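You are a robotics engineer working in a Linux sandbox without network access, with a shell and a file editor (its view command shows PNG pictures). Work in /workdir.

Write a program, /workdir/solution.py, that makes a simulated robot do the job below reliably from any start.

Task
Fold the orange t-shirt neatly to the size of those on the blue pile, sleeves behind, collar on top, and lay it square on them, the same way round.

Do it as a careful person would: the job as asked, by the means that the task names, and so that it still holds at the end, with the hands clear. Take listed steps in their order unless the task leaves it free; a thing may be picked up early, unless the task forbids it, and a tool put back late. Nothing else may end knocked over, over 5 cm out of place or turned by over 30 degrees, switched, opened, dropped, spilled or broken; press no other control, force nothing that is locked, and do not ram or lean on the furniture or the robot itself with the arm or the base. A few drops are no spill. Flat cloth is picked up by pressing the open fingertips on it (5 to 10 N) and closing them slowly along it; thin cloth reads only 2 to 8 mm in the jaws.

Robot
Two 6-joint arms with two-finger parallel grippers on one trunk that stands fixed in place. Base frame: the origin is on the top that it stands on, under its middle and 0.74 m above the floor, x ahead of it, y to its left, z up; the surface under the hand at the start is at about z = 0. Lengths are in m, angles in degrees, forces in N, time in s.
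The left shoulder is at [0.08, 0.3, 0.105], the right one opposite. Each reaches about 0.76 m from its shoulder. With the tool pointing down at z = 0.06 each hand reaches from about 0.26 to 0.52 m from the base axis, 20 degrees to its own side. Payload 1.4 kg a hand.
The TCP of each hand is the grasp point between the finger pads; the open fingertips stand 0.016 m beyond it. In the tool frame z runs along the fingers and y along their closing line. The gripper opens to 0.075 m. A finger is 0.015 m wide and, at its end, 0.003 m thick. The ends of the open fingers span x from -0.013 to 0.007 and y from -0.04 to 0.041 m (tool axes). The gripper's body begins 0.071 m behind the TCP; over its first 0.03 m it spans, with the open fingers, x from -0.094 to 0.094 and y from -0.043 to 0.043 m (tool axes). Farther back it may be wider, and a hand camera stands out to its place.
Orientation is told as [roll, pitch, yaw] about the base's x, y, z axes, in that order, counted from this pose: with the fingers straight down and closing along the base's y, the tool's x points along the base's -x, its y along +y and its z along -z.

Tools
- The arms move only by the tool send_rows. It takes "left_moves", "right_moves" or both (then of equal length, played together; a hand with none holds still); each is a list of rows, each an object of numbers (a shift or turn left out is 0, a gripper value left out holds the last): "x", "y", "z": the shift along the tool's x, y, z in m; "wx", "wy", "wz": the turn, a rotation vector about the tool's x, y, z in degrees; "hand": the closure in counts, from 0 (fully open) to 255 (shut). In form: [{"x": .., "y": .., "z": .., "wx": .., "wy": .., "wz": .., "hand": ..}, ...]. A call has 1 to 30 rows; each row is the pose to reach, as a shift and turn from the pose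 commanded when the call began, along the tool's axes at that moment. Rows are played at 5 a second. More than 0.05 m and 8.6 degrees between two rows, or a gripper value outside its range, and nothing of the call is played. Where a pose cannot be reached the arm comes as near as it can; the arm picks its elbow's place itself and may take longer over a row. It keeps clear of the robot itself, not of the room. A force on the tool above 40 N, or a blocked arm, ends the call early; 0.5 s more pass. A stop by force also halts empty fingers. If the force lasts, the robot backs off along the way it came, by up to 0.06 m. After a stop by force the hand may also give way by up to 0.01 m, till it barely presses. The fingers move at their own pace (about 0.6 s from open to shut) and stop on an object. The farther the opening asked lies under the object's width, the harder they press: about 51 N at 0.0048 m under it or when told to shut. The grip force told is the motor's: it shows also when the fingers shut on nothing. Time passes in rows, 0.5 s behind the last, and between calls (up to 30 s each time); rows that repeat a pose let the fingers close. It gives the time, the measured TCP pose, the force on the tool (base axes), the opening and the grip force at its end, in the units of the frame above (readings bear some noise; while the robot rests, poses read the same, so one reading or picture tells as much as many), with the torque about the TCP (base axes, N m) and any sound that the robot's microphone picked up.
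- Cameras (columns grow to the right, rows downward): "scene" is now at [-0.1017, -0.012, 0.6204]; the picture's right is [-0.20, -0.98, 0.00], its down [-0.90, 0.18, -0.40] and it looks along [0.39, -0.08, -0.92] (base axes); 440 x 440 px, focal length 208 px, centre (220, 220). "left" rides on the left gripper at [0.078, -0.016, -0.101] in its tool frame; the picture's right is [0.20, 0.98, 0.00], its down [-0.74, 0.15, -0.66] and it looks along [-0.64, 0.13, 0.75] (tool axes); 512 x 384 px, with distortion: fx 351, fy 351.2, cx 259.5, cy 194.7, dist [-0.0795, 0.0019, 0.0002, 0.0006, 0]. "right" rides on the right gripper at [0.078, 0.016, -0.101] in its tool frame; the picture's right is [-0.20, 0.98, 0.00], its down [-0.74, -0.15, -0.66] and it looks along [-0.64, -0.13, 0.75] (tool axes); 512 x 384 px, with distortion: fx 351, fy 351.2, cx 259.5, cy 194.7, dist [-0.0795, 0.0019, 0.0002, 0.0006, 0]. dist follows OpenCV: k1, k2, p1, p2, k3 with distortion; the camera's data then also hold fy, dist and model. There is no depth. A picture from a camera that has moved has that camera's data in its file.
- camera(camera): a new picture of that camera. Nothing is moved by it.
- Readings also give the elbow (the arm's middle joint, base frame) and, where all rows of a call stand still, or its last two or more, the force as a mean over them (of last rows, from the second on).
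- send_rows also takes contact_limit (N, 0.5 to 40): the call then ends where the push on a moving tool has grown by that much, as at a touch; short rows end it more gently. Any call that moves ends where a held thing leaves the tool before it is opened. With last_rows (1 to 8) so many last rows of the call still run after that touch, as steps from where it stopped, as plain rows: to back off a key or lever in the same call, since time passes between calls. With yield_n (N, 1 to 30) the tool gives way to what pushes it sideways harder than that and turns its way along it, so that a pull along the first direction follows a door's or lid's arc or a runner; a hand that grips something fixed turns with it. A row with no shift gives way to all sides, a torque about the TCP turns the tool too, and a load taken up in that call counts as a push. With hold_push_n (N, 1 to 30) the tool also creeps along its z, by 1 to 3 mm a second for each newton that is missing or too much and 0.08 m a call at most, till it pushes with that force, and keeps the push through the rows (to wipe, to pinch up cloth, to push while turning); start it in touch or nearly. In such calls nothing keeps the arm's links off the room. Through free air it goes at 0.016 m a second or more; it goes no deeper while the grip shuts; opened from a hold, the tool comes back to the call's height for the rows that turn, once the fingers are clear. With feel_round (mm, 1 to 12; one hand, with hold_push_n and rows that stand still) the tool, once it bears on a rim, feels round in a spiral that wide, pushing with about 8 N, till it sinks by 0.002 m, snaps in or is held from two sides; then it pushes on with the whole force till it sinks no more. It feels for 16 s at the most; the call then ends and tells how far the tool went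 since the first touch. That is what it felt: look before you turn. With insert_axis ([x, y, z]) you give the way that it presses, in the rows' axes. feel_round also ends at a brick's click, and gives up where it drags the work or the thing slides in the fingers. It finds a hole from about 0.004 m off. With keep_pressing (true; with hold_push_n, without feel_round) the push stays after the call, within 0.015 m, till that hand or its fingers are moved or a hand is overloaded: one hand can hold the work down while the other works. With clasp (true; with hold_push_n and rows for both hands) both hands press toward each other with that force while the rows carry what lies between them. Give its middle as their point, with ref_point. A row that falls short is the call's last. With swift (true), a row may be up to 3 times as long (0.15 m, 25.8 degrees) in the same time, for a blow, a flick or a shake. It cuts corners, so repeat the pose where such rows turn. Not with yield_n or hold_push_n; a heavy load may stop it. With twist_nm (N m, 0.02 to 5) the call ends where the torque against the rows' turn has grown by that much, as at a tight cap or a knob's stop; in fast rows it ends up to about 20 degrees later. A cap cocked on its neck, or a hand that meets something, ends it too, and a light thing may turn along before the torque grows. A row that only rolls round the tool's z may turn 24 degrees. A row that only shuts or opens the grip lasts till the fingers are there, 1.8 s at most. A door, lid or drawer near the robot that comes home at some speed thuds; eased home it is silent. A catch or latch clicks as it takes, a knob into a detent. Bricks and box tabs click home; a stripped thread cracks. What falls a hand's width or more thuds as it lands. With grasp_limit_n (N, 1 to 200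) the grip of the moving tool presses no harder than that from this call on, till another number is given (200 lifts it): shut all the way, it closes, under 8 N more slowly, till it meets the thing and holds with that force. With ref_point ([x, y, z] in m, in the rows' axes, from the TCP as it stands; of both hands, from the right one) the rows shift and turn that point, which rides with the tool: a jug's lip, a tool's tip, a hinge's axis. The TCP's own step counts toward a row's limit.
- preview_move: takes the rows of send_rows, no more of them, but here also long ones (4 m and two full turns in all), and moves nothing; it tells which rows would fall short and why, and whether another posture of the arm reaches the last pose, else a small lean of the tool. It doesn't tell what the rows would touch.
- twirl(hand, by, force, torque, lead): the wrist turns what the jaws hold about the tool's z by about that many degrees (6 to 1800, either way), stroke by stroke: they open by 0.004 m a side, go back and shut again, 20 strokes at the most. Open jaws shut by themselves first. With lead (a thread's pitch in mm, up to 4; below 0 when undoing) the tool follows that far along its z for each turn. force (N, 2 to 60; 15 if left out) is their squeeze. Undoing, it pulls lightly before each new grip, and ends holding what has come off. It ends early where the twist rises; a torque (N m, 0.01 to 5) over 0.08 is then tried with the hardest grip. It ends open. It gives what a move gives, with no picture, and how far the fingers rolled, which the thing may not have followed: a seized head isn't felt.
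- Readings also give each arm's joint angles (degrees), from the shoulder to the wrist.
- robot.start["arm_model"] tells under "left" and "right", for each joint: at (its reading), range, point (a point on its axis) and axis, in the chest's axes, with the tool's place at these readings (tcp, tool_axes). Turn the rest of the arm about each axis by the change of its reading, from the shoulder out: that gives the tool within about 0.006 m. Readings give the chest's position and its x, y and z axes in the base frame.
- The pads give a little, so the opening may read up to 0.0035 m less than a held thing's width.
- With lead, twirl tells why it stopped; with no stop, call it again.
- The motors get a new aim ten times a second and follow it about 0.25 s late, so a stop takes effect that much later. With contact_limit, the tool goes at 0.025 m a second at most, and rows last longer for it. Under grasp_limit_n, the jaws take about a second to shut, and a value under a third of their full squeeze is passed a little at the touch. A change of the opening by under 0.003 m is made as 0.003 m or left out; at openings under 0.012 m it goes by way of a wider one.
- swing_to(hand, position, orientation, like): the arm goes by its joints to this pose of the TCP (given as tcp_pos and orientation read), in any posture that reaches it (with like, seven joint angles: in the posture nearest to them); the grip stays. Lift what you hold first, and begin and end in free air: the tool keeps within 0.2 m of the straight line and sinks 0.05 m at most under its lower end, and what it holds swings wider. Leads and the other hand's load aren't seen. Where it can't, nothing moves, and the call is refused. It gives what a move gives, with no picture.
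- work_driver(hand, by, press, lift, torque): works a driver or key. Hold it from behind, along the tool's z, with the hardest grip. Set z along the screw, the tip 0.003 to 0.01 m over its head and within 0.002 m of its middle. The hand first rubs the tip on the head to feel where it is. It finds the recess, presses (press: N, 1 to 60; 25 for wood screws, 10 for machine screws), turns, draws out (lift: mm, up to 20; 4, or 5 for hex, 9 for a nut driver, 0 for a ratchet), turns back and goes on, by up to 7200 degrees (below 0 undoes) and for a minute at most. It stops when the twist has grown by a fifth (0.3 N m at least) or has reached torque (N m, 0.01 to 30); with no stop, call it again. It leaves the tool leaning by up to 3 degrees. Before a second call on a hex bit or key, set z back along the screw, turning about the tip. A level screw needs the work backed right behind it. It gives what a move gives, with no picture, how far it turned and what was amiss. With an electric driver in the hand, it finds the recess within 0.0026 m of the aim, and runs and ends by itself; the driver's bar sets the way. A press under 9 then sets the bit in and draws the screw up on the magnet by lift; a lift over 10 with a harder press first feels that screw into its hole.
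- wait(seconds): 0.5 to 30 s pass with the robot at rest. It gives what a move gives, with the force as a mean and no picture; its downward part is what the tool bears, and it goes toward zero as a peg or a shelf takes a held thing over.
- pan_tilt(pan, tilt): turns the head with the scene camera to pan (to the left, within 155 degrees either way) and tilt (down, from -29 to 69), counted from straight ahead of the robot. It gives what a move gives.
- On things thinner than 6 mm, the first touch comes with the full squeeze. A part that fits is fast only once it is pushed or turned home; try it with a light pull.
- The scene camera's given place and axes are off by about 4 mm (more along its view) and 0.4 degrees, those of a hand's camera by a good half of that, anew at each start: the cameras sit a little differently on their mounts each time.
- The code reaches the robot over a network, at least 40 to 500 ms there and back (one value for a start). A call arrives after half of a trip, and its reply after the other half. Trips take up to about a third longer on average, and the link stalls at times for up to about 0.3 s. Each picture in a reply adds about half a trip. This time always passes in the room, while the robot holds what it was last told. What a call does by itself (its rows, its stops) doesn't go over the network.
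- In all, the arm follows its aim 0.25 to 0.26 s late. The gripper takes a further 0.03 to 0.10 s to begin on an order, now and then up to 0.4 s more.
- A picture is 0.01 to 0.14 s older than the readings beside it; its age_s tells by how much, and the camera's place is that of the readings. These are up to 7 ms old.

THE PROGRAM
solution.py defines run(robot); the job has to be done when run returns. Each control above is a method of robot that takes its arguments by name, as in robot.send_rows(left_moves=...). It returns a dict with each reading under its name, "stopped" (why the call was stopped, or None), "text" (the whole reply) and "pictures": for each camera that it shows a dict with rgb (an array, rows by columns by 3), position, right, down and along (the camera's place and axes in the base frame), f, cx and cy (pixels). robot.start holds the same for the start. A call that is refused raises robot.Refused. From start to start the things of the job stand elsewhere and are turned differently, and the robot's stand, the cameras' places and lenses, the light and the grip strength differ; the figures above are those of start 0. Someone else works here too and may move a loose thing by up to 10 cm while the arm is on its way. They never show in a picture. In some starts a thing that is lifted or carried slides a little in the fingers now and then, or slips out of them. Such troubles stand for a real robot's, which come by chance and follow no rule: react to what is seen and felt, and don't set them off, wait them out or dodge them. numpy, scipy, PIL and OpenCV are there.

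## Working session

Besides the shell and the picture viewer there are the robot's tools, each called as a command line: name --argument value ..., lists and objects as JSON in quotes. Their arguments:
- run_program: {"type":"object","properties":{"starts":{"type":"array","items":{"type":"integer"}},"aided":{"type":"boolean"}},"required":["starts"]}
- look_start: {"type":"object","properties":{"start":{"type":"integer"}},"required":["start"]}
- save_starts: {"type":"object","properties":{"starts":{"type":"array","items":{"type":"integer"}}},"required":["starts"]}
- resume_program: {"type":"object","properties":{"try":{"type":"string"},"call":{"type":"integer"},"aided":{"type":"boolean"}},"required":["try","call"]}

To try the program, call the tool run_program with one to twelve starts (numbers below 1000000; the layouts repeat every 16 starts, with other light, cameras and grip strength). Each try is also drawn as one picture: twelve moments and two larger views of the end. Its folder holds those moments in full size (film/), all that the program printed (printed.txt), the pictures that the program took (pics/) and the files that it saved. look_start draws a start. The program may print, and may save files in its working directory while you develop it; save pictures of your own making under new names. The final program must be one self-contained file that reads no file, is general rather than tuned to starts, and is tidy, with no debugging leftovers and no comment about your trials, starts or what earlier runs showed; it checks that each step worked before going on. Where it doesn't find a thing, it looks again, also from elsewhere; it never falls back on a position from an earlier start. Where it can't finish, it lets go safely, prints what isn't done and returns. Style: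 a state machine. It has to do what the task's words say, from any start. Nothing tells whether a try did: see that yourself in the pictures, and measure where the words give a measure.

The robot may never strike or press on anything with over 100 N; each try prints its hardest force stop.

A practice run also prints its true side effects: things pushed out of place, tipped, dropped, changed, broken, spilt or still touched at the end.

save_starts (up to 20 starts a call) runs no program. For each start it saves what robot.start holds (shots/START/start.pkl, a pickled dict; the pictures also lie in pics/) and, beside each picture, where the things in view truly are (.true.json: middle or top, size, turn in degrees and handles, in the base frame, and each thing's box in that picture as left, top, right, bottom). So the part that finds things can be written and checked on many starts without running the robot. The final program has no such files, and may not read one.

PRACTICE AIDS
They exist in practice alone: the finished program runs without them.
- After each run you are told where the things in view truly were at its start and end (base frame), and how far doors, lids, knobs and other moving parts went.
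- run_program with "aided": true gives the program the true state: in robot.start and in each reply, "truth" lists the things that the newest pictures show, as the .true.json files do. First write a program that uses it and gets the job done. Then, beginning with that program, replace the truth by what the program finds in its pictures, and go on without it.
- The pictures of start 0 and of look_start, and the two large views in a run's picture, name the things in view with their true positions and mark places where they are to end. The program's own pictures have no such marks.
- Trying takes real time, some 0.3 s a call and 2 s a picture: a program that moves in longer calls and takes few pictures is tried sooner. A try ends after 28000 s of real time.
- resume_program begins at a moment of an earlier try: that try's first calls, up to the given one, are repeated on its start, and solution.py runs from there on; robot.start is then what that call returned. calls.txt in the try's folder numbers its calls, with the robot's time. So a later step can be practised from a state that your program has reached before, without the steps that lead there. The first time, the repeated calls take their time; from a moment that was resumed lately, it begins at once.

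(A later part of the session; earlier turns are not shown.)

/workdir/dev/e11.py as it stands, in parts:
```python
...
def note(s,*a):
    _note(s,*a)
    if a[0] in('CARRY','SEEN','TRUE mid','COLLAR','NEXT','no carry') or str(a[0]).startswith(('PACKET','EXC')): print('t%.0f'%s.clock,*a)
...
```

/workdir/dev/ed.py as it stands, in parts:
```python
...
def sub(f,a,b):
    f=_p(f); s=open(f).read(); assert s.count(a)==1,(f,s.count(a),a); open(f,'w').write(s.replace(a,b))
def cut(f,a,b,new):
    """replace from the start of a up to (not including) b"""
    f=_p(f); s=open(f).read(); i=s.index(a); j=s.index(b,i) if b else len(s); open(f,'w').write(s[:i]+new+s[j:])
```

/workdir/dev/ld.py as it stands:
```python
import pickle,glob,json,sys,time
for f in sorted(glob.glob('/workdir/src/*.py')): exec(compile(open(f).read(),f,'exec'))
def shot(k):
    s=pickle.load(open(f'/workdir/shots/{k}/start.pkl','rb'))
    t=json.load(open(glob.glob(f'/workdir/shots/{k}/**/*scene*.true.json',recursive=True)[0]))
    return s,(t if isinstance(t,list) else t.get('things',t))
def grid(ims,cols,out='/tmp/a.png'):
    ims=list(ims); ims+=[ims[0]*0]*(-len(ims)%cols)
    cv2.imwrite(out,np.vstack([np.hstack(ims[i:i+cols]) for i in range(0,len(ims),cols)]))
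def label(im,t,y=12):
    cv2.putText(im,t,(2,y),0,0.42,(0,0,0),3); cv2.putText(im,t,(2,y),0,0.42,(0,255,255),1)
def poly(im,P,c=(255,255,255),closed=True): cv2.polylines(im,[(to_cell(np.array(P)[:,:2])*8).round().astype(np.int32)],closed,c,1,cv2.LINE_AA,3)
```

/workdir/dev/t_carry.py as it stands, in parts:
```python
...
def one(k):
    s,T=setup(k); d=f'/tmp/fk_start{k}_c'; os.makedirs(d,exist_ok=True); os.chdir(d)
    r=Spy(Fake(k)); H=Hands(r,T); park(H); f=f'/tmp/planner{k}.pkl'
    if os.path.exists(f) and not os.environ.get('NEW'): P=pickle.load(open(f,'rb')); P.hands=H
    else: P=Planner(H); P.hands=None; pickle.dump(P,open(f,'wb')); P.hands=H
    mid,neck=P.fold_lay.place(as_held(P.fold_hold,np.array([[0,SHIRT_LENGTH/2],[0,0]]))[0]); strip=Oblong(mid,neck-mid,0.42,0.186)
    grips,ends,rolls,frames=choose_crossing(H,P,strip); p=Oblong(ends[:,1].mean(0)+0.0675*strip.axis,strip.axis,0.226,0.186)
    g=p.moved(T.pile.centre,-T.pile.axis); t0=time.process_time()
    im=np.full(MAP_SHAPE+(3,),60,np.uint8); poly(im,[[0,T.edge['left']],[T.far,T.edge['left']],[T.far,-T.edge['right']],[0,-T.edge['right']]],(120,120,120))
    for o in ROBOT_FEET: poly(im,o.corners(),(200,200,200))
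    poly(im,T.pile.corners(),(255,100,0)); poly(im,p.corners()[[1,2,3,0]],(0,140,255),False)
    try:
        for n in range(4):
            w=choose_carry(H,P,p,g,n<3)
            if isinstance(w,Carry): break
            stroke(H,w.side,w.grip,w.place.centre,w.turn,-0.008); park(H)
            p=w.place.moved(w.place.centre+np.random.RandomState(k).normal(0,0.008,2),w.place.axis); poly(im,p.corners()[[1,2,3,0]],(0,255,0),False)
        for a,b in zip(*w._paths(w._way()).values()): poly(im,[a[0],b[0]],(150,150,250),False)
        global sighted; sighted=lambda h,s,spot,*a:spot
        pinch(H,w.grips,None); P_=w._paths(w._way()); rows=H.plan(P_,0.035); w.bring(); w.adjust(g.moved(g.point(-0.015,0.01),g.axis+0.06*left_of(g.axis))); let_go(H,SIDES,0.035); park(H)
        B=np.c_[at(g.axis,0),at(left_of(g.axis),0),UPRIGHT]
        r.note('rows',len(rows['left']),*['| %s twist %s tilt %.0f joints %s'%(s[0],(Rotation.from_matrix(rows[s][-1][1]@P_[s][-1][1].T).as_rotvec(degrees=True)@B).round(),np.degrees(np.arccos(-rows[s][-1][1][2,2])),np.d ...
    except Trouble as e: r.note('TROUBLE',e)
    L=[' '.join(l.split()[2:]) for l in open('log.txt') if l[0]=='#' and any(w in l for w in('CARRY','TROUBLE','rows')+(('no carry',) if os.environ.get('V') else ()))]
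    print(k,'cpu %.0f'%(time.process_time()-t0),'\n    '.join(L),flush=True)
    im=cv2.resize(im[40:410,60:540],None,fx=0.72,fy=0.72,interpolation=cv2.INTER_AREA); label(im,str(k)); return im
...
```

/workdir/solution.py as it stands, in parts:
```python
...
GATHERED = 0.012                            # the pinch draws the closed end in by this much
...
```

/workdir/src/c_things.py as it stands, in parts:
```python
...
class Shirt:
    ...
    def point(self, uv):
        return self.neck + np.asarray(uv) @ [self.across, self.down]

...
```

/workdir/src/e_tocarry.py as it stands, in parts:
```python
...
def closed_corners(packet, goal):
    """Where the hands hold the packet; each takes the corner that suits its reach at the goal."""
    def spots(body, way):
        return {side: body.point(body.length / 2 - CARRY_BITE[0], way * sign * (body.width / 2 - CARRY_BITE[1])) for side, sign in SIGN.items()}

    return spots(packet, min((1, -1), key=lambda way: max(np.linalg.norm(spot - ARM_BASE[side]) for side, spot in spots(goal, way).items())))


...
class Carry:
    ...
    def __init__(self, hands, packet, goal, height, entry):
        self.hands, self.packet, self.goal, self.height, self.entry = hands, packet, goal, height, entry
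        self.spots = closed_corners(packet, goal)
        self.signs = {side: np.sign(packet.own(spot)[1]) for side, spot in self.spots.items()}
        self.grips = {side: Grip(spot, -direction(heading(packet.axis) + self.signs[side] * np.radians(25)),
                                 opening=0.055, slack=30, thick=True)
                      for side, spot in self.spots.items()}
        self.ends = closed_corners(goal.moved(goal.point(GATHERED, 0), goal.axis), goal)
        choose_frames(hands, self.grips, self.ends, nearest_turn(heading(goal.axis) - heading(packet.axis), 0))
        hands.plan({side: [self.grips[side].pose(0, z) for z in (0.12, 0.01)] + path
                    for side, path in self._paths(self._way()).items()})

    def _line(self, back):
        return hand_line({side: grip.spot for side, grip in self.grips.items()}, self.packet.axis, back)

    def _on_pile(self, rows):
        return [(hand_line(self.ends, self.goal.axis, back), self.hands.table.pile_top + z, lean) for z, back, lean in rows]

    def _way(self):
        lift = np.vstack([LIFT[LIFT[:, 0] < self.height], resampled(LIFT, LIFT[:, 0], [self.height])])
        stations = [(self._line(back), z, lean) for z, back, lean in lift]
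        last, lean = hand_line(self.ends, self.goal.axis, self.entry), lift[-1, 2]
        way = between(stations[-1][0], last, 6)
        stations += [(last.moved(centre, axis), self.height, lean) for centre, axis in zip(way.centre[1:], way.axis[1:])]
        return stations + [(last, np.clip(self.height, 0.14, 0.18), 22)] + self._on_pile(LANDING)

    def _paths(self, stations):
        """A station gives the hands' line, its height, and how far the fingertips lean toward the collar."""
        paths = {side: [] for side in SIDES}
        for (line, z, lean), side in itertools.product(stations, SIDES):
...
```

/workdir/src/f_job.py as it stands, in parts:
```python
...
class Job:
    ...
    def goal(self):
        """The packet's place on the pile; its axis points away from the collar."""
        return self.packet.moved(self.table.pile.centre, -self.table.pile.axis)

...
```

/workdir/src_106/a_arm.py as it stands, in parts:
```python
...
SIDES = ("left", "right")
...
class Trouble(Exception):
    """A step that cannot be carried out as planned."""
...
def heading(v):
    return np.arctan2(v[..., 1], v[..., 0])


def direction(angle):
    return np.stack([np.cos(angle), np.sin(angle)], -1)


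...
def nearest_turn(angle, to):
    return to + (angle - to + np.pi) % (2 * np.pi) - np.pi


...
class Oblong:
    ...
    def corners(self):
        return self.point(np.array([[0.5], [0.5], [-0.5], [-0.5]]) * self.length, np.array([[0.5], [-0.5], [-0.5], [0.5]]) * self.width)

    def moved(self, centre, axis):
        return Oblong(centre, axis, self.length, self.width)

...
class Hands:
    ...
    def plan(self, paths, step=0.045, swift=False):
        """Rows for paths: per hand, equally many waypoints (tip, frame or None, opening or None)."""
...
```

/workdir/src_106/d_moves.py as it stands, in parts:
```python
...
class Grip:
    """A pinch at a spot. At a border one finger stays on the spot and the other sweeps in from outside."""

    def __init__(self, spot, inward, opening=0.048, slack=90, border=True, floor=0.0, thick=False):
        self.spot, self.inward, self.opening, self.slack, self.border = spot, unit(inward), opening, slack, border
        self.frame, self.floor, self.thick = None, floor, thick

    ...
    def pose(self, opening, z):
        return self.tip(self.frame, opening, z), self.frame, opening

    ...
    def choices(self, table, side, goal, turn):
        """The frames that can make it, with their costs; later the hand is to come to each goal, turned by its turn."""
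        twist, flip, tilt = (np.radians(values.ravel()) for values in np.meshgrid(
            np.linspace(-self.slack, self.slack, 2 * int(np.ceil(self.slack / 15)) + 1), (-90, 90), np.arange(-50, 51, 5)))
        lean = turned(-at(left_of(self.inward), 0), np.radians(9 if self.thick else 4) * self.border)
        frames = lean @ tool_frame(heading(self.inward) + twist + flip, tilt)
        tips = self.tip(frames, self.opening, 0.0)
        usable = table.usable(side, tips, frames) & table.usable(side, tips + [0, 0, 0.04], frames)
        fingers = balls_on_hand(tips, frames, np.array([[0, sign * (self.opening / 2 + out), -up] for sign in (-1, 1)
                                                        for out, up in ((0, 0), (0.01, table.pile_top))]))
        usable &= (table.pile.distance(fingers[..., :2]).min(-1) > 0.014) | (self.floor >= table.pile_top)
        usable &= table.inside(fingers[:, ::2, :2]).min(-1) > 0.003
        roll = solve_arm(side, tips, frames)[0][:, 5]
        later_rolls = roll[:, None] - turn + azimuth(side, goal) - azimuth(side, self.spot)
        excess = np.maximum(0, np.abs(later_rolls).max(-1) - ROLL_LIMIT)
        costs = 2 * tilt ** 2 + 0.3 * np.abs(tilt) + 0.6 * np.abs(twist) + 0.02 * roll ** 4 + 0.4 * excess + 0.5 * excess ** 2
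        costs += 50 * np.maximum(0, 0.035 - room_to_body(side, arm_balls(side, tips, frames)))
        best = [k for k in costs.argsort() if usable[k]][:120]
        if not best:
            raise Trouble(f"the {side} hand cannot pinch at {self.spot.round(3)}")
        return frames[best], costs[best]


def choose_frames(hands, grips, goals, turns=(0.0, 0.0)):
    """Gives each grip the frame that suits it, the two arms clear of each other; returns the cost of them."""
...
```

```bash
cd /workdir; cat src/e_plan.py; cat dev/dbg.py; cat dev/dry.py
```

```text
# ---------------------------------------------------------------- where to take the shirt and where to lay it

BARRED = 20.0
SHOULDER_HOLD, HEM_HOLD, SLEEVE_HOLD = np.array([[0.12, 0.06], [0.14, 0.405], [0.223, 0.112]])
HANDLES = np.array([SHOULDER_HOLD, SHOULDER_HOLD * [-1, 1], HEM_HOLD * [-1, 1], HEM_HOLD, SLEEVE_HOLD, SLEEVE_HOLD * [-1, 1]])
SHOULDERS, HEMS, SLEEVES = (0, 1), (2, 3), (4, 5)
TOP_HOLDS, HEM_HOLDS, SIDE_HOLDS = [(0, 1), (1, 0), (4, 5), (5, 4)], [(2, 3), (3, 2)], [(0, 3), (3, 0), (1, 2), (2, 1)]
HOLDS = TOP_HOLDS + HEM_HOLDS + SIDE_HOLDS                              # the left hand's handle, then the right one's
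FOLD_HOLD = np.array([[0.089, 0.05], HEM_HOLD])                         # the shoulder on the first fold's line, and the hem
SLEEVE_END, HEM_CORNER = np.array([0.245, 0.113]), np.array([0.16, 0.413])
FOLD_EDGE = np.array([0.086, 0.093])                                    # where that fold then lies at shoulder and hem
STRIP_WIDTH = 0.168
STRIP_BITE = np.array([0.045, 0.021])                                   # from the strip's end and side to a shoulder's grip
SHOULDER_SIGNS = (-1, 1), (1, -1)                                       # the strip's sides that the two hands may take
POST_MARGIN = 0.155                                                     # between the head's post and those grips
ADVANCES = np.arange(-0.02, 0.26, 0.03)                                 # how far the shoulders may be drawn forward
SHIRT_SPOTS = np.vstack([SHIRT_RIM[::4], SHIRT_MIDDLE + 0.55 * (SHIRT_RIM[::8] - SHIRT_MIDDLE)])
ROBOT_FEET = [Oblong((0.06, y), (0, 1), 0.21, 0.1) for y in (0.3, -0.3)] + [Oblong((0.01, 0), (0, 1), 0.1, 0.1)]


class Lay:
    """Where the hands end when they lay cloth down; it then lies beyond them, toward slant. May hold arrays."""

    def __init__(self, middle, slant):
        self.middle, self.slant = middle, slant

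    def __getitem__(self, index):
        return Lay(self.middle[index], self.slant[index])

    def place(self, spots):
        """From (to the left along the hands' line, out from it) to the table."""
        out = direction(self.slant)[..., None, :]
        return self.middle[..., None, :] + spots[:, :1] * left_of(out) + spots[:, 1:] * out

    def ends(self, span):
        return dict(zip(SIDES, self.place(np.array([[span / 2, 0], [-span / 2, 0]]))))

    def way(self, hold, uv):
        """Where a direction on the shirt will point when it is laid down from this hold."""
        return unit(np.subtract(*self.place(as_held(hold, np.array([uv, [0, 0]]))[0])))


def as_held(hold, uv):
    """Points of the shirt in a lay's terms when it is held at these two points; and whether it then lies face up."""
    middle, line = hold.mean(0), unit(hold[0] - hold[1])
    sense = np.sign(left_of(line) @ (SHIRT_MIDDLE - middle))
    return (uv - middle) @ np.c_[line, sense * left_of(line)], sense > 0


def hanging_depth(hold):
    return as_held(hold, SHIRT_OUTLINE)[0][:, 1].max()


def loose_depth(span):
    """How far down cloth may hang that is held at two unknown points this far apart."""
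    return np.clip(0.59 - 0.55 * span, 0.32, 0.43)


def shoulders_of(strip, signs):
    return np.array([strip.point(strip.length / 2 - STRIP_BITE[0], sign * (strip.width / 2 - STRIP_BITE[1])) for sign in signs])


def shoulder_grips(strip, signs):
    return {side: Grip(spot, -direction(heading(strip.axis) + sign * np.radians(18)), opening=0.042, slack=18)
            for side, sign, spot in zip(SIDES, signs, shoulders_of(strip, signs))}


class Planner:
    """Knows what each place on the table costs, and the cheapest way from any hold on the shirt to its first fold."""

    def __init__(self, hands):
        table = hands.table
        self.hands, self.table, self.pile = hands, table, table.pile
        self.inside = table.inside(MAP_XY)
        self.clear = np.minimum.reduce([thing.distance(MAP_XY) for thing in ROBOT_FEET + [table.pile]])
        self.reach, self.pinching, self.landing = {}, {}, {}
        for side in SIDES:
            self.reach[side], some_way = self._reach(side)
            awkward = BARRED * (self.clear < 0.03) + 10 * np.maximum(0, 0.06 - self.clear) + 40 * np.maximum(0, 0.1 - MAP_XY[..., 0])
            awkward += 25 * np.maximum(0, 0.25 - np.linalg.norm(MAP_XY - ARM_BASE[other(side)], axis=-1))
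            self.pinching[side] = self.reach[side] + awkward + BARRED * (self.inside < 0) + 20 * np.maximum(0, 0.04 - self.inside)
            self.landing[side] = some_way + awkward + 40 * np.maximum(0, 0.02 - self.inside)
        self.lying = 25 * np.clip(1 - self.clear / 0.025, 0, 1) + 4 * np.clip(-self.inside / 0.05 + 0.2, 0, 3)
        x, y, slant = np.meshgrid(np.arange(0.12, 0.42, 0.015), np.arange(-0.3, 0.31, 0.015),
                                  np.radians(np.arange(-70, 71, 7)))
        self.lays = Lay(np.c_[x.ravel(), y.ravel()], slant.ravel())
        self.collar_hand = "left" if table.pile.centre[1] > 0 else "right"
        self.first_side = SIGN[self.collar_hand]
        self.fold_hold = self.by_hand(FOLD_HOLD * [self.first_side, 1])
        self.fold_lay, self.usual_lay = self._fold_lay(), self.loose_lay(0.34)[0]
        self.to_go, self.best_lay = self._routes()

    def by_hand(self, shoulder_and_hem):
        """The two in the order left hand, right hand."""
        return shoulder_and_hem[::self.first_side]

    def _reach(self, side):
        """Costs by how far the tool has to lean to get down at each place: turned any way, and turned as suits it best."""
        stride = 10
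        angles = np.radians(np.stack(np.meshgrid((0, -90, 90), np.arange(-130, -39, 9), (-25, 0, 25),
                                                 indexing="ij"), -1)[..., [1, 2, 0]].reshape(3, -1, 3))
        spots = at(MAP_XY[stride // 2::stride, stride // 2::stride], 0.0)
        near = np.linalg.norm(spots[..., :2] - ARM_BASE[side], axis=-1) < 0.7
        tips, angles = np.broadcast_arrays(spots[near][:, None, None], angles)
        frames = wrist_frame(side, tips, angles)
        lean = np.where(self.table.usable(side, tips, frames), np.arccos(-frames[..., 2, 2].clip(-1, 1)), 9).min(-1)
        costs = np.full((2, *near.shape), BARRED)
        costs[:, near] = np.minimum(BARRED, [0.8 * (lean[:, 0] ** 2 + lean[:, 1:].min(-1) ** 2), 1.6 * lean.min(-1) ** 2])
        costs += 10 * np.maximum(0, np.linalg.norm(spots[..., :2] - ARM_BASE[side], axis=-1) - 0.5)
        return [cv2.resize(layer, MAP_SHAPE[::-1]) for layer in costs]

    def pair_cost(self, left, right):
        slant = heading(-left_of(left - right))
        return (sample(self.pinching["left"], left) + sample(self.pinching["right"], right)
                + 0.2 * slant ** 2 + BARRED * (np.abs(slant) > np.radians(100)))

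    def lay_costs(self, span, depth, spots):
        """For each lay: the hands' reach at both ends of their way, and the room that the cloth finds."""
        costs = sample(self.lying, self.lays.place(spots)).mean(-1) + 0.15 * self.lays.slant ** 2
        for side, sign in SIGN.items():
            end, top = np.moveaxis(self.lays.place(np.array([[sign * span / 2, 0], [sign * span / 2, depth + SWING_OUT]])), 1, 0)
            stretch = np.hypot(np.linalg.norm(top - ARM_BASE[side], axis=-1) - SHOULDER[0], depth + HANG_CLEAR - SHOULDER[1])
            costs += 0.7 * sample(self.landing[side], end) + 30 * np.maximum(0, stretch - 0.715)
            costs += 60 * np.maximum(0, sign * top[:, 1] + 0.07 - self.table.room[side])
            costs += 30 * np.maximum(0, 0.27 - np.linalg.norm(top - ARM_BASE[side], axis=-1))
        return costs

    def _hold_costs(self, hold):
        spots = as_held(hold, SHIRT_SPOTS)[0]
        spots[:, 1] = np.abs(spots[:, 1])
        return self.lay_costs(np.linalg.norm(hold[0] - hold[1]), hanging_depth(hold), spots)

    def _placed(self, hold, uv):
        return np.moveaxis(self.lays.place(as_held(hold, uv)[0]), 1, 0)

    def loose_lay(self, span):
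        """The lay for cloth of unknown shape, with its far corners on the table and in reach, and the span for it."""
        options = []
        for used in np.linspace(span, min(span, 0.34), 5):
            spots = np.array([[along * min(used, 0.55 - 0.7 * out), out] for along in np.linspace(-0.54, 0.54, 7) for out in (0, 0.1, 0.2, 0.3)])
            far = self.lays.place(spots[3::4])
            costs = np.minimum(*(sample(self.reach[side], far) for side in SIDES)).clip(0, 2).mean(-1)
            costs += self.lay_costs(used, loose_depth(span), spots) + 12 * (span - used)
            costs += 0.7 * np.minimum(3, self.pair_cost(*np.moveaxis(self.lays.place(np.array([[used / 2, 0], [-used / 2, 0]])), 1, 0)))
            options.append((costs.min(), self.lays[costs.argmin()], used))
        return min(options, key=lambda option: option[0])[1:]

    def _fold_lay(self):
        """The first fold's lay leaves the other side in reach, and the shoulders in reach of both hands."""
        hold, second = self.fold_hold, np.array([SLEEVE_END, HEM_CORNER]) * [-self.first_side, 1]
        costs = self._hold_costs(hold)
        for side, spot in zip(SIDES, self._placed(hold, self.by_hand(second))):
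            costs += 1.5 * sample(self.reach[side], spot) + 60 * np.maximum(0, 0.025 - sample(self.inside, spot))
        rim = self._placed(hold, SHIRT_OUTLINE[SHIRT_OUTLINE[:, 0] * self.first_side < 0.14])
        costs += 70 * np.maximum(0, 0.045 - self.pile.distance(rim).min(0))
        middle, neck = self._placed(hold, np.array([[0, SHIRT_LENGTH / 2], [0, 0]]))
        strips = Oblong(middle, neck - middle, SHIRT_LENGTH, STRIP_WIDTH + 0.008)
        costs += 40 * np.maximum(0, POST_MARGIN - np.linalg.norm(shoulders_of(strips, (1, -1)) - HEAD_POST[0, :2], axis=-1).min(0))
        costs += np.min([self.crossing_costs(shoulders_of(strips, signs), strips.axis) for signs in SHOULDER_SIGNS], (0, 1))
        return self.lays[min(costs.argsort()[:600:3], key=lambda k: costs[k] + np.mean([
            self._crowding(strips.moved(middle[k] + shift, strips.axis[k])) for shift in (0.015 * strips.axis[k], [-0.015, 0])]))]

    def _crowding(self, strip):
        """The cost of the two hands' frames at the strip's shoulders."""
        signs = min(SHOULDER_SIGNS, key=lambda signs: self.pair_cost(*shoulders_of(strip, signs)))
        try:
            goals = dict(zip(SIDES, shoulders_of(strip, signs) - 0.15 * strip.axis))
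            return choose_frames(self.hands, shoulder_grips(strip, signs), goals, -CROSS_ROLL * np.array(signs))
        except Trouble:
            return 6.0

    def crossing_costs(self, shoulders, axis):
        """For each advance: the cost of the cross fold with the left and the right hand at these shoulders."""
        costs = []
        for advance in ADVANCES:
            goals = shoulders + (advance - CROSS_TRAVEL) * axis
            corners = np.concatenate([goals - 0.04 * axis, goals + 0.18 * axis])
            costs.append(self.pair_cost(*shoulders) + 2 * advance
                         + sum(sample(self.landing[side], goal) + 25 * np.maximum(0, 0.19 - np.linalg.norm(goal - ARM_BASE[side], axis=-1))
                               for side, goal in zip(SIDES, goals))
                         + 40 * np.maximum(0, 0.06 - self.pile.distance(corners).min(0))
                         + 40 * np.maximum(0, 0.05 - np.minimum(sample(self.clear, corners), sample(self.inside, corners)).min(0)))
        return np.array(costs)

    def _routes(self):
        """For each hold: the cost of getting from it to the first fold, and the lay that leads there."""
        own, onward, folding = [], [], []
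        for hold in HOLDS:
            points = HANDLES[list(hold)]
            own.append(1 + self._hold_costs(points))
            handles = self._placed(points, HANDLES)
            onward.append([self.pair_cost(handles[left], handles[right]) + BARRED * (hold in TOP_HOLDS and (left, right) not in HEM_HOLDS)
                           for left, right in HOLDS])
            ready = as_held(points, points)[1] and hold not in TOP_HOLDS and (self.first_side < 0) not in hold
            folding.append(2 * self.pair_cost(*self._placed(points, self.fold_hold)) + (0 if ready else np.inf))
        to_go = np.full(len(HOLDS), np.inf)
        for _ in range(4):
            totals = np.array(own) + np.minimum(folding, (np.array(onward) + to_go[:, None]).min(1))
            to_go = totals.min(1)
        return dict(zip(HOLDS, to_go)), {hold: self.lays[k] for hold, k in zip(HOLDS, totals.argmin(1))}


def choose_crossing(hands, planner, strip):
    """The best cross fold that the arms can do: grips, each hand's foremost and last point, its roll, its last frame."""
    options = [(cost + 1.5 * (1 - share), signs, advance, share) for signs in SHOULDER_SIGNS for share in (1, 0.5, 0)
               for cost, advance in zip(planner.crossing_costs(shoulders_of(strip, signs), strip.axis), ADVANCES)]
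    for _, signs, advance, share in sorted(options, key=lambda option: option[0])[:18]:
        grips, rolls = shoulder_grips(strip, signs), -share * CROSS_ROLL * np.array(signs)
        ends = shoulders_of(strip, signs)[:, None] + np.outer([advance, advance - CROSS_TRAVEL], strip.axis)
        try:
            choose_frames(hands, grips, dict(zip(SIDES, ends[:, 1])), rolls)
            paths = cross_paths(grips, ends, rolls, None)
            rows = hands.plan({side: [grips[side].pose(0, z) for z in (0.12, 0.01)] + paths[side] for side in SIDES})
        except Trouble:
            hands.robot.note("no way %.1f %.2f" % (_, advance), share, sys.exception())  # DBG
            continue
        frames = {side: rows[side][-1][1] for side in SIDES}
        if hands.can_follow(trial_paths(ends[:, 1], frames, -strip.axis)):
            hands.robot.note("crossing cost %.1f advance %.2f room %.3f" % (_, advance, room_between(*(arm_balls(s, *g.pose(0, 0.01)[:2]) for s, g in grips.items()))), signs, "tilts", [int(np.degrees(np.arccos(-f[2, 2]))) for f in [g.frame for g in grips.values()] + list(frames.values())], "rolls", [int(np.degrees(nearest_turn(heading(frames[s][:, 1]) - heading(grips[s].frame[:, 1]), 0))) for s in SIDES], "q6", [int(np.degrees(solve_arm(s, *r[k][:2])[0][5])) for k in (-len(rows["left"]) // 2 - 2, -1) for s, r in rows.items()])  # DBG
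            return grips, ends, rolls, frames
    raise Trouble("the hands cannot fold the strip where it lies")
import sys,os,time,pickle,warnings,traceback,json
warnings.simplefilter('ignore')
START=int(''.join(ch for ch in os.getcwd().split('start')[-1].split('_')[0] if ch.isdigit()) or 0) if 'start' in os.getcwd() else -1
class Spy:
    def __init__(s,r): s.r=r; s.start=r.start; s.n=0; s.log=open('log.txt','w'); s.truth=r.start.get('truth'); s.t0=time.time(); s.clock=0
    def note(s,*a): print('#%d t%.0f'%(s.n,s.clock),*a,file=s.log,flush=True)
    def __getattr__(s,name):
        def f(**k):
            s.n+=1
            try: r=getattr(s.r,name)(**k)
            except Exception as e:
                print(s.n,name,'REFUSED',e,file=s.log,flush=True); raise
            s.clock=r.get('clock',s.clock)
            if r.get('truth') is not None: s.truth=r['truth']
            msg=''
            if 'left_tcp_pos' in r:
                for h in ('left','right'):
                    if h+'_moves' in k or k.get('hand')==h: msg+=' %s %s F%s w%.4f g%.0f'%(h[0].upper(),r[h+'_tcp_pos'],r[h+'_ft_force'],r[h+'_gripper_width'],r[h+'_grip_force'])
                if name=='send_rows': msg+=' n=%d'%len(k.get('left_moves') or k.get('right_moves'))
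            if r.get('stopped'): msg+=' STOP '+str(r['stopped'])
            if name=='send_rows':
                extra=[l for l in r['text'].split('\n') if not l.startswith(('left_','right_','chest','clock','head pan','left joints allow','right joints allow'))]
                if extra: msg+=' | '+' | '.join(extra)
            if name=='camera':
                pickle.dump({'pic':r['pictures'][k['camera']],'truth':r.get('truth'),'read':{a:b for a,b in r.items() if a.startswith(('left_','right_'))}},open('cam%03d.pkl'%s.n,'wb'))
                msg+=' '+k['camera']
                for t in r.get('truth') or []:
                    if 'orange' in t['name']: msg+=' oc %s neck %s open %s top %s'%(t.get('own_corners'),t.get('neck'),t.get('lies_open'),t.get('top_z'))
            print('  %d %s t%.1f w%.0f%s'%(s.n,name,s.clock,time.time()-s.t0,msg),file=s.log,flush=True)
            return r
        return f
    def tee(s):
        t=[x for x in s.truth or [] if 'orange' in x['name']]
        return t[0] if t else None
def save_top(spy,view,tag,pts=(),lines=(),truth=True):
    im=np.ascontiguousarray(view[...,::-1]).copy()
    t=spy.tee() if truth else None
    if t and 'own_corners' in t:
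        for p,c,l in zip(t['own_corners']+[t['neck']],[(0,255,0)]*2+[(255,255,0)]*2+[(255,0,255)],'01234'):
            cv2.circle(im,tuple(int(v) for v in to_cell(np.array(p[:2]))),3,c,-1)
    for p in pts: cv2.drawMarker(im,tuple(int(v) for v in to_cell(np.array(p[:2]))),(0,0,255),cv2.MARKER_CROSS,9,1)
    for l in lines: cv2.polylines(im,[to_cell(np.array(l)[:,:2]).round().astype(np.int32)],False,(255,255,255),1)
    cv2.imwrite('t%03d_%s.jpg'%(spy.n,tag),im[50:410,50:550],[cv2.IMWRITE_JPEG_QUALITY,92])
def true_pose(robot):
    t=robot.tee()
    if not t or 'corners' not in t: return
    c=np.array(t['corners'])[:,:2]; n=np.array(t['neck'])[:2]; m=c.mean(0)
    e=[c[1]-c[0]+c[2]-c[3],c[2]-c[1]+c[3]-c[0]]; e=max(e+[-e[0],-e[1]],key=lambda v:unit(v)@(m-n)); w=abs((c[2]-c[0])@left_of(unit(e)))
    b=max([x for x in robot.start['truth']+robot.truth if 'blue' in x['name']][::-1],key=lambda x:x['centre'][2]>0.02); ax=direction(np.radians(b['yaw']+90)); ax*=np.sign(ax@e); P=Oblong(b['centre'][:2],ax,0.229,0.189)
    robot.note('TRUE mid',P.own(m).round(3),'turn %.0f'%np.degrees(nearest_turn(heading(e)-heading(ax),0)),'size %.3f x %.3f'%(np.linalg.norm(e)/2,w),'neck',P.own(n).round(3),'top',t['top_z'],'pile',b['centre'][:2],b['yaw'])
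# dry run with an ideal shirt: checks that every planned move is within reach.  args layout:hold
import sys,os
sys.path.insert(0,'/workdir/dev')
from fake import Fake
exec(open('/workdir/dev/ld.py').read()); exec(open('/workdir/dev/dbg.py').read())
TIME_CAP=150; MOST_TROUBLES=2
import traceback as tb
_T=Trouble.__init__
def _ti(s,*a): _T(s,*a); s.args=(a[0]+" @"+">".join(f.name+str(f.lineno) for f in tb.extract_stack()[-12:-1] if "src" in f.filename),)
Trouble.__init__=_ti
sighted=lambda h,s,spot,*a:spot
real_lay=Held.lay_down; real_fold=fold_over; real_top=top_view; real_track=track_pile; real_go=let_go; real_stroke=stroke; real_init=Job.__init__
W={}
def draw(P,up):
    v=np.full(MAP_SHAPE+(3,),170,np.uint8); v[filled(W['job'].table.pile.corners())]=(40,80,160); v[filled(P)]=(200,90,40)
    if up is not None: v[filled(up)]=(230,230,230)
    return v
def init(self,r): real_init(self,r); W['job']=self
Job.__init__=init
top_view=lambda p,h: W['view'] if 'view' in W else real_top(p,h)
track_pile=lambda p,pile,top: pile
PRINT=np.array([[-.02,.12],[.02,.12],[.02,.15],[-.02,.15]])
def lay(self,l,d):
    real_lay(self,l,d); J=W['job']; st=sys._getframe(1).f_code.co_name
    O=SHIRT_OUTLINE
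    if st in('spread','put_down'): hold=HANDLES[list(HOLDS[W['h']])]
    elif st=='turn_over': hold=HANDLES[list(J.take.hold)]
    else: hold=J.planner.fold_hold; O=O.copy(); O[:,0]=J.planner.first_side*np.minimum(O[:,0]*J.planner.first_side,0.09)
    P,up=as_held(hold,O); W['view']=draw(l.place(P),l.place(as_held(hold,PRINT)[0]) if up else None); W['l']=l
def taut(self,station,step):
    if len(self.sides)==2:
        self.span=W.get('span',0.42) if step>0.03 else self.span+0.01; self.go([station])
Held.pull_taut=taut; Held.lay_down=lay
def fold(h,i,r):
    real_fold(h,i,r); J=W['job']
    if len(r)==2: O=SHIRT_OUTLINE.copy(); O[:,0]=O[:,0].clip(-.09,.09); W['view']=draw(W['l'].place(as_held(J.planner.fold_hold,O)[0]),None)
fold_over=fold
def show(p): W['p']=p; W['view']=draw(p.corners(),Oblong(p.point(0.03,0),p.axis,0.04,0.04).corners())
def go(h,sides,gap=0.028):
    if sys._getframe(1).f_code.co_name=='carry': W.setdefault('p0',W['p']); W['trail']=W['job'].way._paths(W['job'].way._way()); show(W['job'].goal())
    elif gap>0.03 and len(sides)==2: a=-W['job'].down; show(Oblong((h.tip('left')+h.tip('right'))[:2]/2+0.0675*a,a,0.225,0.19))
    real_go(h,sides,gap)
let_go=go
def stroke(h,side,grip,end,turn,above):
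    real_stroke(h,side,grip,end,turn,above); W.setdefault('p0',W['p'])
    if above<0: show(W['p'].moved(end,direction(heading(W['p'].axis)+turn/1.1))); W['p1']=W['p']
seen_on_pile=lambda p,g,t:g.moved(g.point(-0.012,0.008),g.axis+0.04*left_of(g.axis))
real_cc=choose_crossing
def choose_crossing(h,p,s): W['strip']=s; return real_cc(h,p,s)
def one(a):
    st,h=(a.split(':')+['0'])[:2]; W.clear(); W["span"]=[0.25,0.34,0.45,0.5][(int(st)+int(h))%4]; W['h']=int(h)
    d=f'/tmp/fk_start{st}_{h}'; os.makedirs(d,exist_ok=True); os.chdir(d); os.system('rm -f *.jpg *.pkl')
    f=Fake(int(st)); t0=time.process_time(); out=sys.stdout; sys.stdout=open(os.devnull,'w'); run(f); sys.stdout=out
    L=open('log.txt').read().split('\n')
    print(a,'clock',round(f.r['clock']),'cpu %.0f'%(time.process_time()-t0),' '.join(g.split('_')[1] for g in sorted(glob.glob('t*.jpg')) if 'watch' not in g).replace('.jpg',''),'|',L[-2].split()[-1],'|',' '.join(' '.join(l.split()[2:]) for l in L if ' crossing' in l or ' CARRY' in l),*{'\n     '+' '.join(l.split()[2:]) for l in L if 'TROUBLE' in l or 'Error' in l},flush=True)
    im=np.full(MAP_SHAPE+(3,),60,np.uint8); T=W['job'].table
    poly(im,[[0,T.edge['left']],[T.far,T.edge['left']],[T.far,-T.edge['right']],[0,-T.edge['right']]],(120,120,120))
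    for o in ROBOT_FEET: poly(im,o.corners(),(200,200,200))
    poly(im,T.pile.corners(),(255,100,0))
    if 'strip' in W: poly(im,W['strip'].corners(),(0,255,255))
    if 'p0' in W:
        poly(im,W['p0'].corners(),(0,140,255))
        if 'p1' in W: poly(im,W['p1'].corners(),(0,255,0))
        if 'trail' in W:
            for a_,b_ in zip(*W['trail'].values()): poly(im,[a_[0],b_[0]],(150,150,250),False)
    im=cv2.resize(im[60:410,60:540],None,fx=0.9,fy=0.9,interpolation=cv2.INTER_AREA); label(im,a); return im
if __name__=='__main__':
    import multiprocessing as mp
    with mp.Pool(min(os.cpu_count(),8)) as p: grid(p.map(one,sys.argv[1:],1),4)
```

```bash
cd /workdir; sed -i 's/seen_on_pile=lambda p,g,t:/seen_on_pile=lambda p,h,g,t:/' dev/dry.py; time python3 dev/t_carry.py 2>&1 | sort -n -s -k1,1 | head -5 >/dev/null; python3 dev/t_carry.py 2>&1
```

```text
1 cpu 6 CARRY left [0.18 0.08] -59.0 z [0.1 0.22 0.005 0.15 ] cost 2.5 (carry 1.0, as is 22.9) tilts [17, 13] tries 0
    CARRY 0 [0.193 0.075] -59.0 z [0.1 0.22 0.005 0.15 ] cost 1.0 (carry 1.0, as is 1.0) tilts [23, 13] tries 0
    rows 26 | l twist [-12. -34. -10.] tilt 37 joints [ 50. -27. -114.] | r twist [ 17. -18. -7.] tilt 31 joints [ 62. 30. -54.] turning [110, 100]
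0 cpu 7 CARRY left [0.52 0.08] 170.0 z [0.1 0.22 0.005 0.15 ] cost 2.8 (carry 0.9, as is 5.5) tilts [19, 17] tries 0
    CARRY 0 [0.534 0.083] 170.0 z [0.1 0.22 0.005 0.15 ] cost 0.9 (carry 0.9, as is 0.9) tilts [19, 17] tries 0
    rows 37 | l twist [-13. -33. -82.] tilt 39 joints [84. -5. -7.] | r twist [-0. 0. -0.] tilt 21 joints [ 48. 6. -77.] turning [179, 103]
2 cpu 5 CARRY left [0.24 0.08] -42.0 z [0.1 0.22 0.005 0.15 ] cost 2.6 (carry 1.0, as is 23.2) tilts [13, 15] tries 0
    CARRY 0 [0.237 0.08 ] -42.0 z [0.1 0.22 0.005 0.15 ] cost 1.0 (carry 1.0, as is 1.0) tilts [19, 21] tries 0
    rows 25 | l twist [-13. -34. -14.] tilt 34 joints [ 54. -23. -114.] | r twist [ 1. -10. -0.] tilt 23 joints [ 69. 23. -60.] turning [90, 63]
3 cpu 6 CARRY left [0.26 0.14] -39.0 z [0.1 0.22 0.005 0.15 ] cost 2.7 (carry 1.0, as is 24.5) tilts [26, 11] tries 0
    CARRY 0 [0.274 0.143] -39.0 z [0.1 0.22 0.005 0.15 ] cost 1.1 (carry 1.1, as is 1.1) tilts [26, 13] tries 0
    rows 27 | l twist [ -5. -24. -26.] tilt 31 joints [ 57. -27. -114.] | r twist [ 3. -10. -0.] tilt 16 joints [ 72. 16. -50.] turning [105, 67]
4 cpu 6 CARRY left [0.44 0.08] 162.0 z [0.1 0.22 0.005 0.15 ] cost 2.1 (carry 0.5, as is 3.0) tilts [17, 17] tries 0
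    CARRY 0 [0.44 0.084] 162.0 z [0.1 0.22 0.005 0.15 ] cost 0.5 (carry 0.5, as is 0.5) tilts [17, 17] tries 0
    rows 33 | l twist [-30. -7. -62.] tilt 19 joints [67. 19. 33.] | r twist [-25. -22. 5.] tilt 44 joints [ 29. 22. -39.] turning [145, 117]
5 cpu 5 CARRY left [0.24 0.06] -43.0 z [0.1 0.22 0.005 0.15 ] cost 2.5 (carry 1.0, as is 22.7) tilts [23, 13] tries 0
    CARRY 0 [0.244 0.057] -43.0 z [0.1 0.22 0.005 0.15 ] cost 1.0 (carry 1.0, as is 1.0) tilts [23, 13] tries 0
    rows 29 | l twist [-10. -34. -11.] tilt 37 joints [ 53. -27. -114.] | r twist [ 2. -10. 0.] tilt 15 joints [ 60. 14. -26.] turning [88, 144]
6 cpu 6 CARRY left [0.28 0.04] -44.0 z [0.1 0.22 0.005 0.15 ] cost 3.3 (carry 1.9, as is 23.5) tilts [13, 17] tries 0
    CARRY 0 [0.278 0.046] -44.0 z [0.1 0.22 0.005 0.15 ] cost 1.9 (carry 1.9, as is 1.9) tilts [13, 17] tries 0
    rows 26 | l twist [-15. -55. -23.] tilt 45 joints [ 37. -17. -114.] | r twist [ 1. -10. 0.] tilt 18 joints [ 70. 18. -59.] turning [84, 72]
7 cpu 9 CARRY left [ 0.22 -0.06] -25.0 z [0.15 0.19 0.03 0.11] cost 3.7 (carry 1.9, as is 24.7) tilts [38, 12] tries 0
    CARRY left [ 0.2 -0.06] -5.0 z [0.15 0.19 0.03 0.11] cost 2.9 (carry 1.7, as is 2.0) tilts [35, 9] tries 2
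    CARRY 0 [ 0.214 -0.064] -5.0 z [0.15 0.19 0.03 0.11] cost 1.7 (carry 1.7, as is 1.7) tilts [35, 9] tries 0
    rows 29 | l twist [-16. -12. -0.] tilt 52 joints [ 30. -21. 0.] | r twist [-17. -7. 9.] tilt 8 joints [ 76. -8. -49.] turning [65, 96]
8 cpu 8 CARRY left [0.28 0.18] -21.0 z [0.245 0.19 0.005 0.02 ] cost 6.3 (carry 4.7, as is 6.6) tilts [30, 17] tries 2
    CARRY 0 [0.281 0.189] -21.0 z [0.245 0.19 0.005 0.02 ] cost 4.7 (carry 4.7, as is 4.5) tilts [30, 17] tries 1
    rows 104 | l twist [-10. -17. -26.] tilt 35 joints [ 36. -32. -114.] | r twist [ 1. -10. 0.] tilt 18 joints [ 67. 18. -59.] turning [729, 182]
9 cpu 6 CARRY left [0.26 0.14] -49.0 z [0.1 0.22 0.005 0.15 ] cost 2.8 (carry 1.5, as is 23.0) tilts [17, 13] tries 0
    CARRY 0 [0.26 0.138] -49.0 z [0.1 0.22 0.005 0.15 ] cost 1.5 (carry 1.5, as is 1.5) tilts [17, 13] tries 0
    rows 27 | l twist [ -8. -20. -29.] tilt 22 joints [ 72. -21. -114.] | r twist [ 2. -10. 0.] tilt 16 joints [ 70. 16. -51.] turning [111, 76]
10 cpu 7 CARRY left [0.24 0.1 ] -43.0 z [0.15 0.19 0.03 0.11] cost 3.6 (carry 2.2, as is 23.9) tilts [13, 8] tries 0
    CARRY 0 [0.251 0.106] -43.0 z [0.15 0.19 0.03 0.11] cost 2.4 (carry 2.4, as is 2.4) tilts [13, 12] tries 0
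    rows 32 | l twist [-12. -19. -37.] tilt 20 joints [ 71. -19. -114.] | r twist [ 2. -10. -0.] tilt 14 joints [ 76. 12. -84.] turning [130, 121]
11 cpu 6 CARRY right [ 0.34 -0.14] 105.0 z [0.1 0.22 0.005 0.15 ] cost 2.0 (carry 0.7, as is 2.7) tilts [8, 31] tries 0
    CARRY 0 [ 0.354 -0.142] 105.0 z [0.1 0.22 0.005 0.15 ] cost 0.7 (carry 0.7, as is 0.7) tilts [11, 35] tries 0
    rows 30 | l twist [-60. 16. -18.] tilt 66 joints [ 27. -51. 59.] | r twist [-16. -37. -0.] tilt 60 joints [ 25. -32. 32.] turning [154, 88]
12 cpu 6 CARRY left [0.42 0.04] 165.0 z [0.1 0.22 0.005 0.15 ] cost 2.0 (carry 0.5, as is 2.5) tilts [11, 26] tries 0
    CARRY 0 [0.424 0.035] 165.0 z [0.1 0.22 0.005 0.15 ] cost 0.5 (carry 0.5, as is 0.5) tilts [15, 21] tries 0
    rows 29 | l twist [-37. 10. -52.] tilt 21 joints [58. 0. 42.] | r twist [-13. -25. 4.] tilt 38 joints [ 44. 22. -31.] turning [113, 98]
13 cpu 7 CARRY left [0.24 0.04] -21.0 z [0.245 0.22 0.005 0.02 ] cost 6.2 (carry 4.5, as is 26.9) tilts [35, 9] tries 0
    CARRY 0 [0.234 0.046] -21.0 z [0.245 0.19 0.005 0.02 ] cost 4.8 (carry 4.8, as is 4.5) tilts [9, 35] tries 1
    rows 44 | l twist [-19. -6. 0.] tilt 29 joints [ 58. -12. -40.] | r twist [-11. -17. 0.] tilt 28 joints [ 68. 28. -98.] turning [142, 229]
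14 cpu 7 CARRY left [0.46 0.02] 166.0 z [0.1 0.22 0.005 0.15 ] cost 2.1 (carry 0.5, as is 5.0) tilts [10, 16] tries 0
    CARRY 0 [0.472 0.021] 166.0 z [0.1 0.22 0.005 0.15 ] cost 0.5 (carry 0.5, as is 0.5) tilts [8, 16] tries 0
    rows 26 | l twist [-24. -18. -27.] tilt 15 joints [ 72. 15. -40.] | r twist [-19. 6. 0.] tilt 36 joints [ 35. -26. 108.] turning [114, 83]
15 cpu 7 CARRY left [0.22 0.08] -41.0 z [0.17 0.19 0.025 0.08 ] cost 4.3 (carry 2.7, as is 24.4) tilts [13, 8] tries 1
    CARRY 0 [0.218 0.083] -41.0 z [0.17 0.19 0.025 0.08 ] cost 2.7 (carry 2.7, as is 2.7) tilts [13, 12] tries 0
    rows 87 | l twist [-14. -21. -43.] tilt 21 joints [ 64. -19. -114.] | r twist [ 2. -10. 0.] tilt 13 joints [ 75. 11. -89.] turning [582, 157]
real	1m6.941s
user	1m55.412s
sys	0m11.123s
```

```bash
cd /workdir; cat dev/ed.py; python3 - <<'E'
exec(open('dev/ed.py').read())
sub('d_moves','''border=True, floor=0.0, thick=False):''','''border=True, floor=0.0, thick=False, flips=(-90, 90)):''')
sub('d_moves','''self.frame, self.floor, self.thick = None, floor, thick''','''self.frame, self.floor, self.thick, self.flips = None, floor, thick, flips''')
sub('d_moves','''+ 1), (-90, 90), np.arange(-50, 51, 5)))''','''+ 1), self.flips, np.arange(-50, 51, 5)))''')
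cut('e_tocarry','''        self.grips = {side: Grip(spot, -direction(heading(packet.axis) + self.signs''','''    def _line(self, back):''','''        self.ends = closed_corners(goal.moved(goal.point(GATHERED, 0), goal.axis), goal)
        options = []
        for flips in itertools.product((-90, 90), repeat=2):
            self.grips = {side: Grip(spot, -direction(heading(packet.axis) + self.signs[side] * np.radians(25)),
                                     opening=0.055, slack=30, thick=True, flips=[flip])
                          for (side, spot), flip in zip(self.spots.items(), flips)}
            with contextlib.suppress(Trouble):
                options.append((self._cost(), self.grips))
        if not options:
            raise Trouble("the hands cannot carry the shirt from there")
        self.cost, self.grips = min(options, key=lambda option: option[0])

    def _cost(self):
        """Of the grips, of the way, and of how far the wrists have to twist the corners."""
        cost = choose_frames(self.hands, self.grips, self.ends, nearest_turn(heading(self.goal.axis) - heading(self.packet.axis), 0))
        paths = self._paths(self._way())
        rows = self.hands.plan({side: [self.grips[side].pose(0, z) for z in (0.12, 0.01)] + paths[side] for side in SIDES})
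        twists = [Rotation.from_matrix(rows[side][-1][1].T @ paths[side][-1][1]).magnitude() for side in SIDES]
        self.hands.robot.note("flips", [g.flips for g in self.grips.values()], "%.2f" % cost, np.degrees(twists).round(), len(rows["left"]))  # DBG
        return cost + np.square(twists).sum() + 0.02 * len(rows["left"])

''')
E
sed -i "s/for w in('CARRY','TROUBLE','rows')+(('no carry',)/for w in('CARRY','TROUBLE','rows')+(('no carry','flips')/" dev/t_carry.py
time V=1 python3 dev/t_carry.py 0 1 4 8 11 12 15 2>&1 | cut -c1-220
```

```text
import glob
def _p(f): return '/workdir/'+f if '.' in f else glob.glob('/workdir/src/'+f+'*.py')[0]
def sub(f,a,b):
    f=_p(f); s=open(f).read(); assert s.count(a)==1,(f,s.count(a),a); open(f,'w').write(s.replace(a,b))
def cut(f,a,b,new):
    """replace from the start of a up to (not including) b"""
    f=_p(f); s=open(f).read(); i=s.index(a); j=s.index(b,i) if b else len(s); open(f,'w').write(s[:i]+new+s[j:])
0 cpu 12 flips [[-90], [-90]] 1.18 [77. 0.] 52
    flips [[-90], [90]] 2.28 [60. 0.] 46
    flips [[90], [90]] 0.78 [90. 0.] 52
    CARRY left [0.52 0.08] 170.0 z [0.1 0.22 0.005 0.15 ] cost 2.8 (carry 0.9, as is 5.5) tilts [8, 31] tries 0
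    flips [[-90], [-90]] 1.18 [75. 0.] 52
    flips [[-90], [90]] 2.27 [60. 0.] 50
    flips [[90], [-90]] 0.78 [72. 10.] 48
    flips [[90], [90]] 0.75 [89. 0.] 53
    CARRY 0 [0.534 0.083] 170.0 z [0.1 0.22 0.005 0.15 ] cost 0.9 (carry 0.9, as is 0.9) tilts [8, 17] tries 0
    rows 32 | l twist [-33. -33. -56.] tilt 26 joints [ 80. 10. -34.] | r twist [-5. 9. 0.] tilt 30 joints [30. 10. 91.] turning [144, 93]
1 cpu 16 flips [[-90], [-90]] 0.81 [48. 26.] 42
    flips [[-90], [90]] 2.65 [43. 42.] 86
    flips [[90], [-90]] 1.63 [30. 20.] 45
    flips [[90], [90]] 2.76 [50. 42.] 79
    CARRY left [0.18 0.08] -59.0 z [0.1 0.22 0.005 0.15 ] cost 2.5 (carry 1.0, as is 22.9) tilts [17, 13] tries 0
    flips [[-90], [-90]] 0.81 [37. 26.] 42
    flips [[-90], [90]] 2.56 [43. 37.] 89
    flips [[90], [-90]] 1.63 [30. 20.] 44
    flips [[90], [90]] 2.49 [50. 37.] 90
    CARRY 0 [0.193 0.075] -59.0 z [0.1 0.22 0.005 0.15 ] cost 1.0 (carry 1.0, as is 1.0) tilts [23, 13] tries 0
    rows 26 | l twist [-12. -34. -10.] tilt 37 joints [ 50. -27. -114.] | r twist [ 17. -18. -7.] tilt 31 joints [ 62. 30. -54.] turning [110, 100]
4 cpu 13 flips [[-90], [-90]] 1.69 [34. 13.] 46
    flips [[-90], [90]] 2.41 [43. 23.] 46
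    flips [[90], [-90]] 1.04 [28. 31.] 44
    flips [[90], [90]] 0.93 [69. 33.] 50
    CARRY left [0.44 0.08] 162.0 z [0.1 0.22 0.005 0.15 ] cost 2.1 (carry 0.5, as is 3.0) tilts [8, 7] tries 0
    flips [[-90], [-90]] 1.74 [36. 14.] 46
    flips [[-90], [90]] 2.43 [42. 16.] 46
    flips [[90], [-90]] 1.08 [28. 31.] 43
    flips [[90], [90]] 0.88 [69. 33.] 50
    CARRY 0 [0.44 0.084] 162.0 z [0.1 0.22 0.005 0.15 ] cost 0.5 (carry 0.5, as is 0.5) tilts [8, 7] tries 0
    rows 28 | l twist [-26. -8. 5.] tilt 25 joints [ 62. 12. -41.] | r twist [-18. -24. -2.] tilt 27 joints [ 52. 18. 107.] turning [111, 124]
8 cpu 13 no carry left [0.28 0.18] -21.0 [0.245 0.22 0.005 0.02 ] the hands cannot carry the shirt from there
    no carry left [0.32 0.18] -31.0 [0.245 0.22 0.005 0.02 ] the hands cannot carry the shirt from there
    flips [[-90], [-90]] 1.48 [33. 10.] 121
    flips [[90], [-90]] 1.53 [ 0. 10.] 55
    CARRY left [0.28 0.18] -21.0 z [0.245 0.19 0.005 0.02 ] cost 6.3 (carry 4.7, as is 6.6) tilts [35, 9] tries 2
    no carry 0 [0.281 0.189] -21.0 [0.245 0.22 0.005 0.02 ] the hands cannot carry the shirt from there
    flips [[-90], [-90]] 1.48 [33. 10.] 121
    flips [[90], [-90]] 1.54 [ 0. 10.] 56
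    CARRY 0 [0.281 0.189] -21.0 z [0.245 0.19 0.005 0.02 ] cost 4.7 (carry 4.7, as is 4.5) tilts [35, 9] tries 1
    rows 41 | l twist [ 0. -0. -0.] tilt 35 joints [ 27. -15. -10.] | r twist [ 1. -10. 0.] tilt 11 joints [ 66. 11. -28.] turning [150, 181]
11 cpu 8 flips [[-90], [90]] 3.78 [91. 50.] 77
    flips [[90], [90]] 1.00 [59. 50.] 47
    CARRY right [ 0.34 -0.14] 105.0 z [0.1 0.22 0.005 0.15 ] cost 2.0 (carry 0.7, as is 2.7) tilts [8, 31] tries 0
    flips [[-90], [90]] 3.84 [85. 50.] 75
    flips [[90], [90]] 1.13 [64. 40.] 42
    CARRY 0 [ 0.354 -0.142] 105.0 z [0.1 0.22 0.005 0.15 ] cost 0.7 (carry 0.7, as is 0.7) tilts [11, 35] tries 0
    rows 30 | l twist [-60. 16. -18.] tilt 66 joints [ 27. -51. 59.] | r twist [-16. -37. -0.] tilt 60 joints [ 25. -32. 32.] turning [154, 88]
12 cpu 10 flips [[-90], [-90]] 1.42 [38. 17.] 43
    flips [[-90], [90]] 1.93 [38. 25.] 45
    flips [[90], [-90]] 0.99 [34. 33.] 44
    flips [[90], [90]] 0.81 [79. 28.] 49
    CARRY left [0.42 0.04] 165.0 z [0.1 0.22 0.005 0.15 ] cost 2.0 (carry 0.5, as is 2.5) tilts [8, 16] tries 0
    flips [[-90], [-90]] 1.41 [38. 17.] 43
    flips [[-90], [90]] 1.92 [38. 25.] 45
    flips [[90], [-90]] 0.93 [34. 33.] 44
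    flips [[90], [90]] 0.74 [65. 29.] 46
    CARRY 0 [0.424 0.035] 165.0 z [0.1 0.22 0.005 0.15 ] cost 0.5 (carry 0.5, as is 0.5) tilts [8, 16] tries 0
    rows 30 | l twist [-22. 8. 24.] tilt 34 joints [ 53. -3. -30.] | r twist [-20. -26. 5.] tilt 19 joints [ 59. 4. 114.] turning [110, 112]
15 cpu 17 flips [[90], [-90]] 2.46 [18. 10.] 67
    CARRY left [0.24 0.14] -91.0 z [0.1 0.22 0.005 0.15 ] cost 4.3 (carry 3.1, as is 24.4) tilts [13, 31] tries 0
    no carry 0 [0.238 0.143] -91.0 [0.1 0.22 0.005 0.15 ] the hands cannot carry the shirt from there
    no carry left [0.24 0.18] -81.0 [0.1 0.22 0.005 0.15 ] the hands cannot carry the shirt from there
    flips [[-90], [-90]] 1.55 [46. 10.] 54
    flips [[-90], [90]] 3.54 [43. 36.] 103
    flips [[90], [90]] 3.42 [25. 48.] 87
    CARRY 0 [0.238 0.143] -91.0 z [0.15 0.19 0.03 0.11] cost 4.6 (carry 4.6, as is 3.1) tilts [10, 21] tries 2
    rows 34 | l twist [-29. -12. -34.] tilt 32 joints [ 68. -32. -114.] | r twist [ 0. -10. 0.] tilt 22 joints [ 65. 22. -62.] turning [146, 173]
real	0m55.402s
user	1m29.831s
sys	0m6.582s
```

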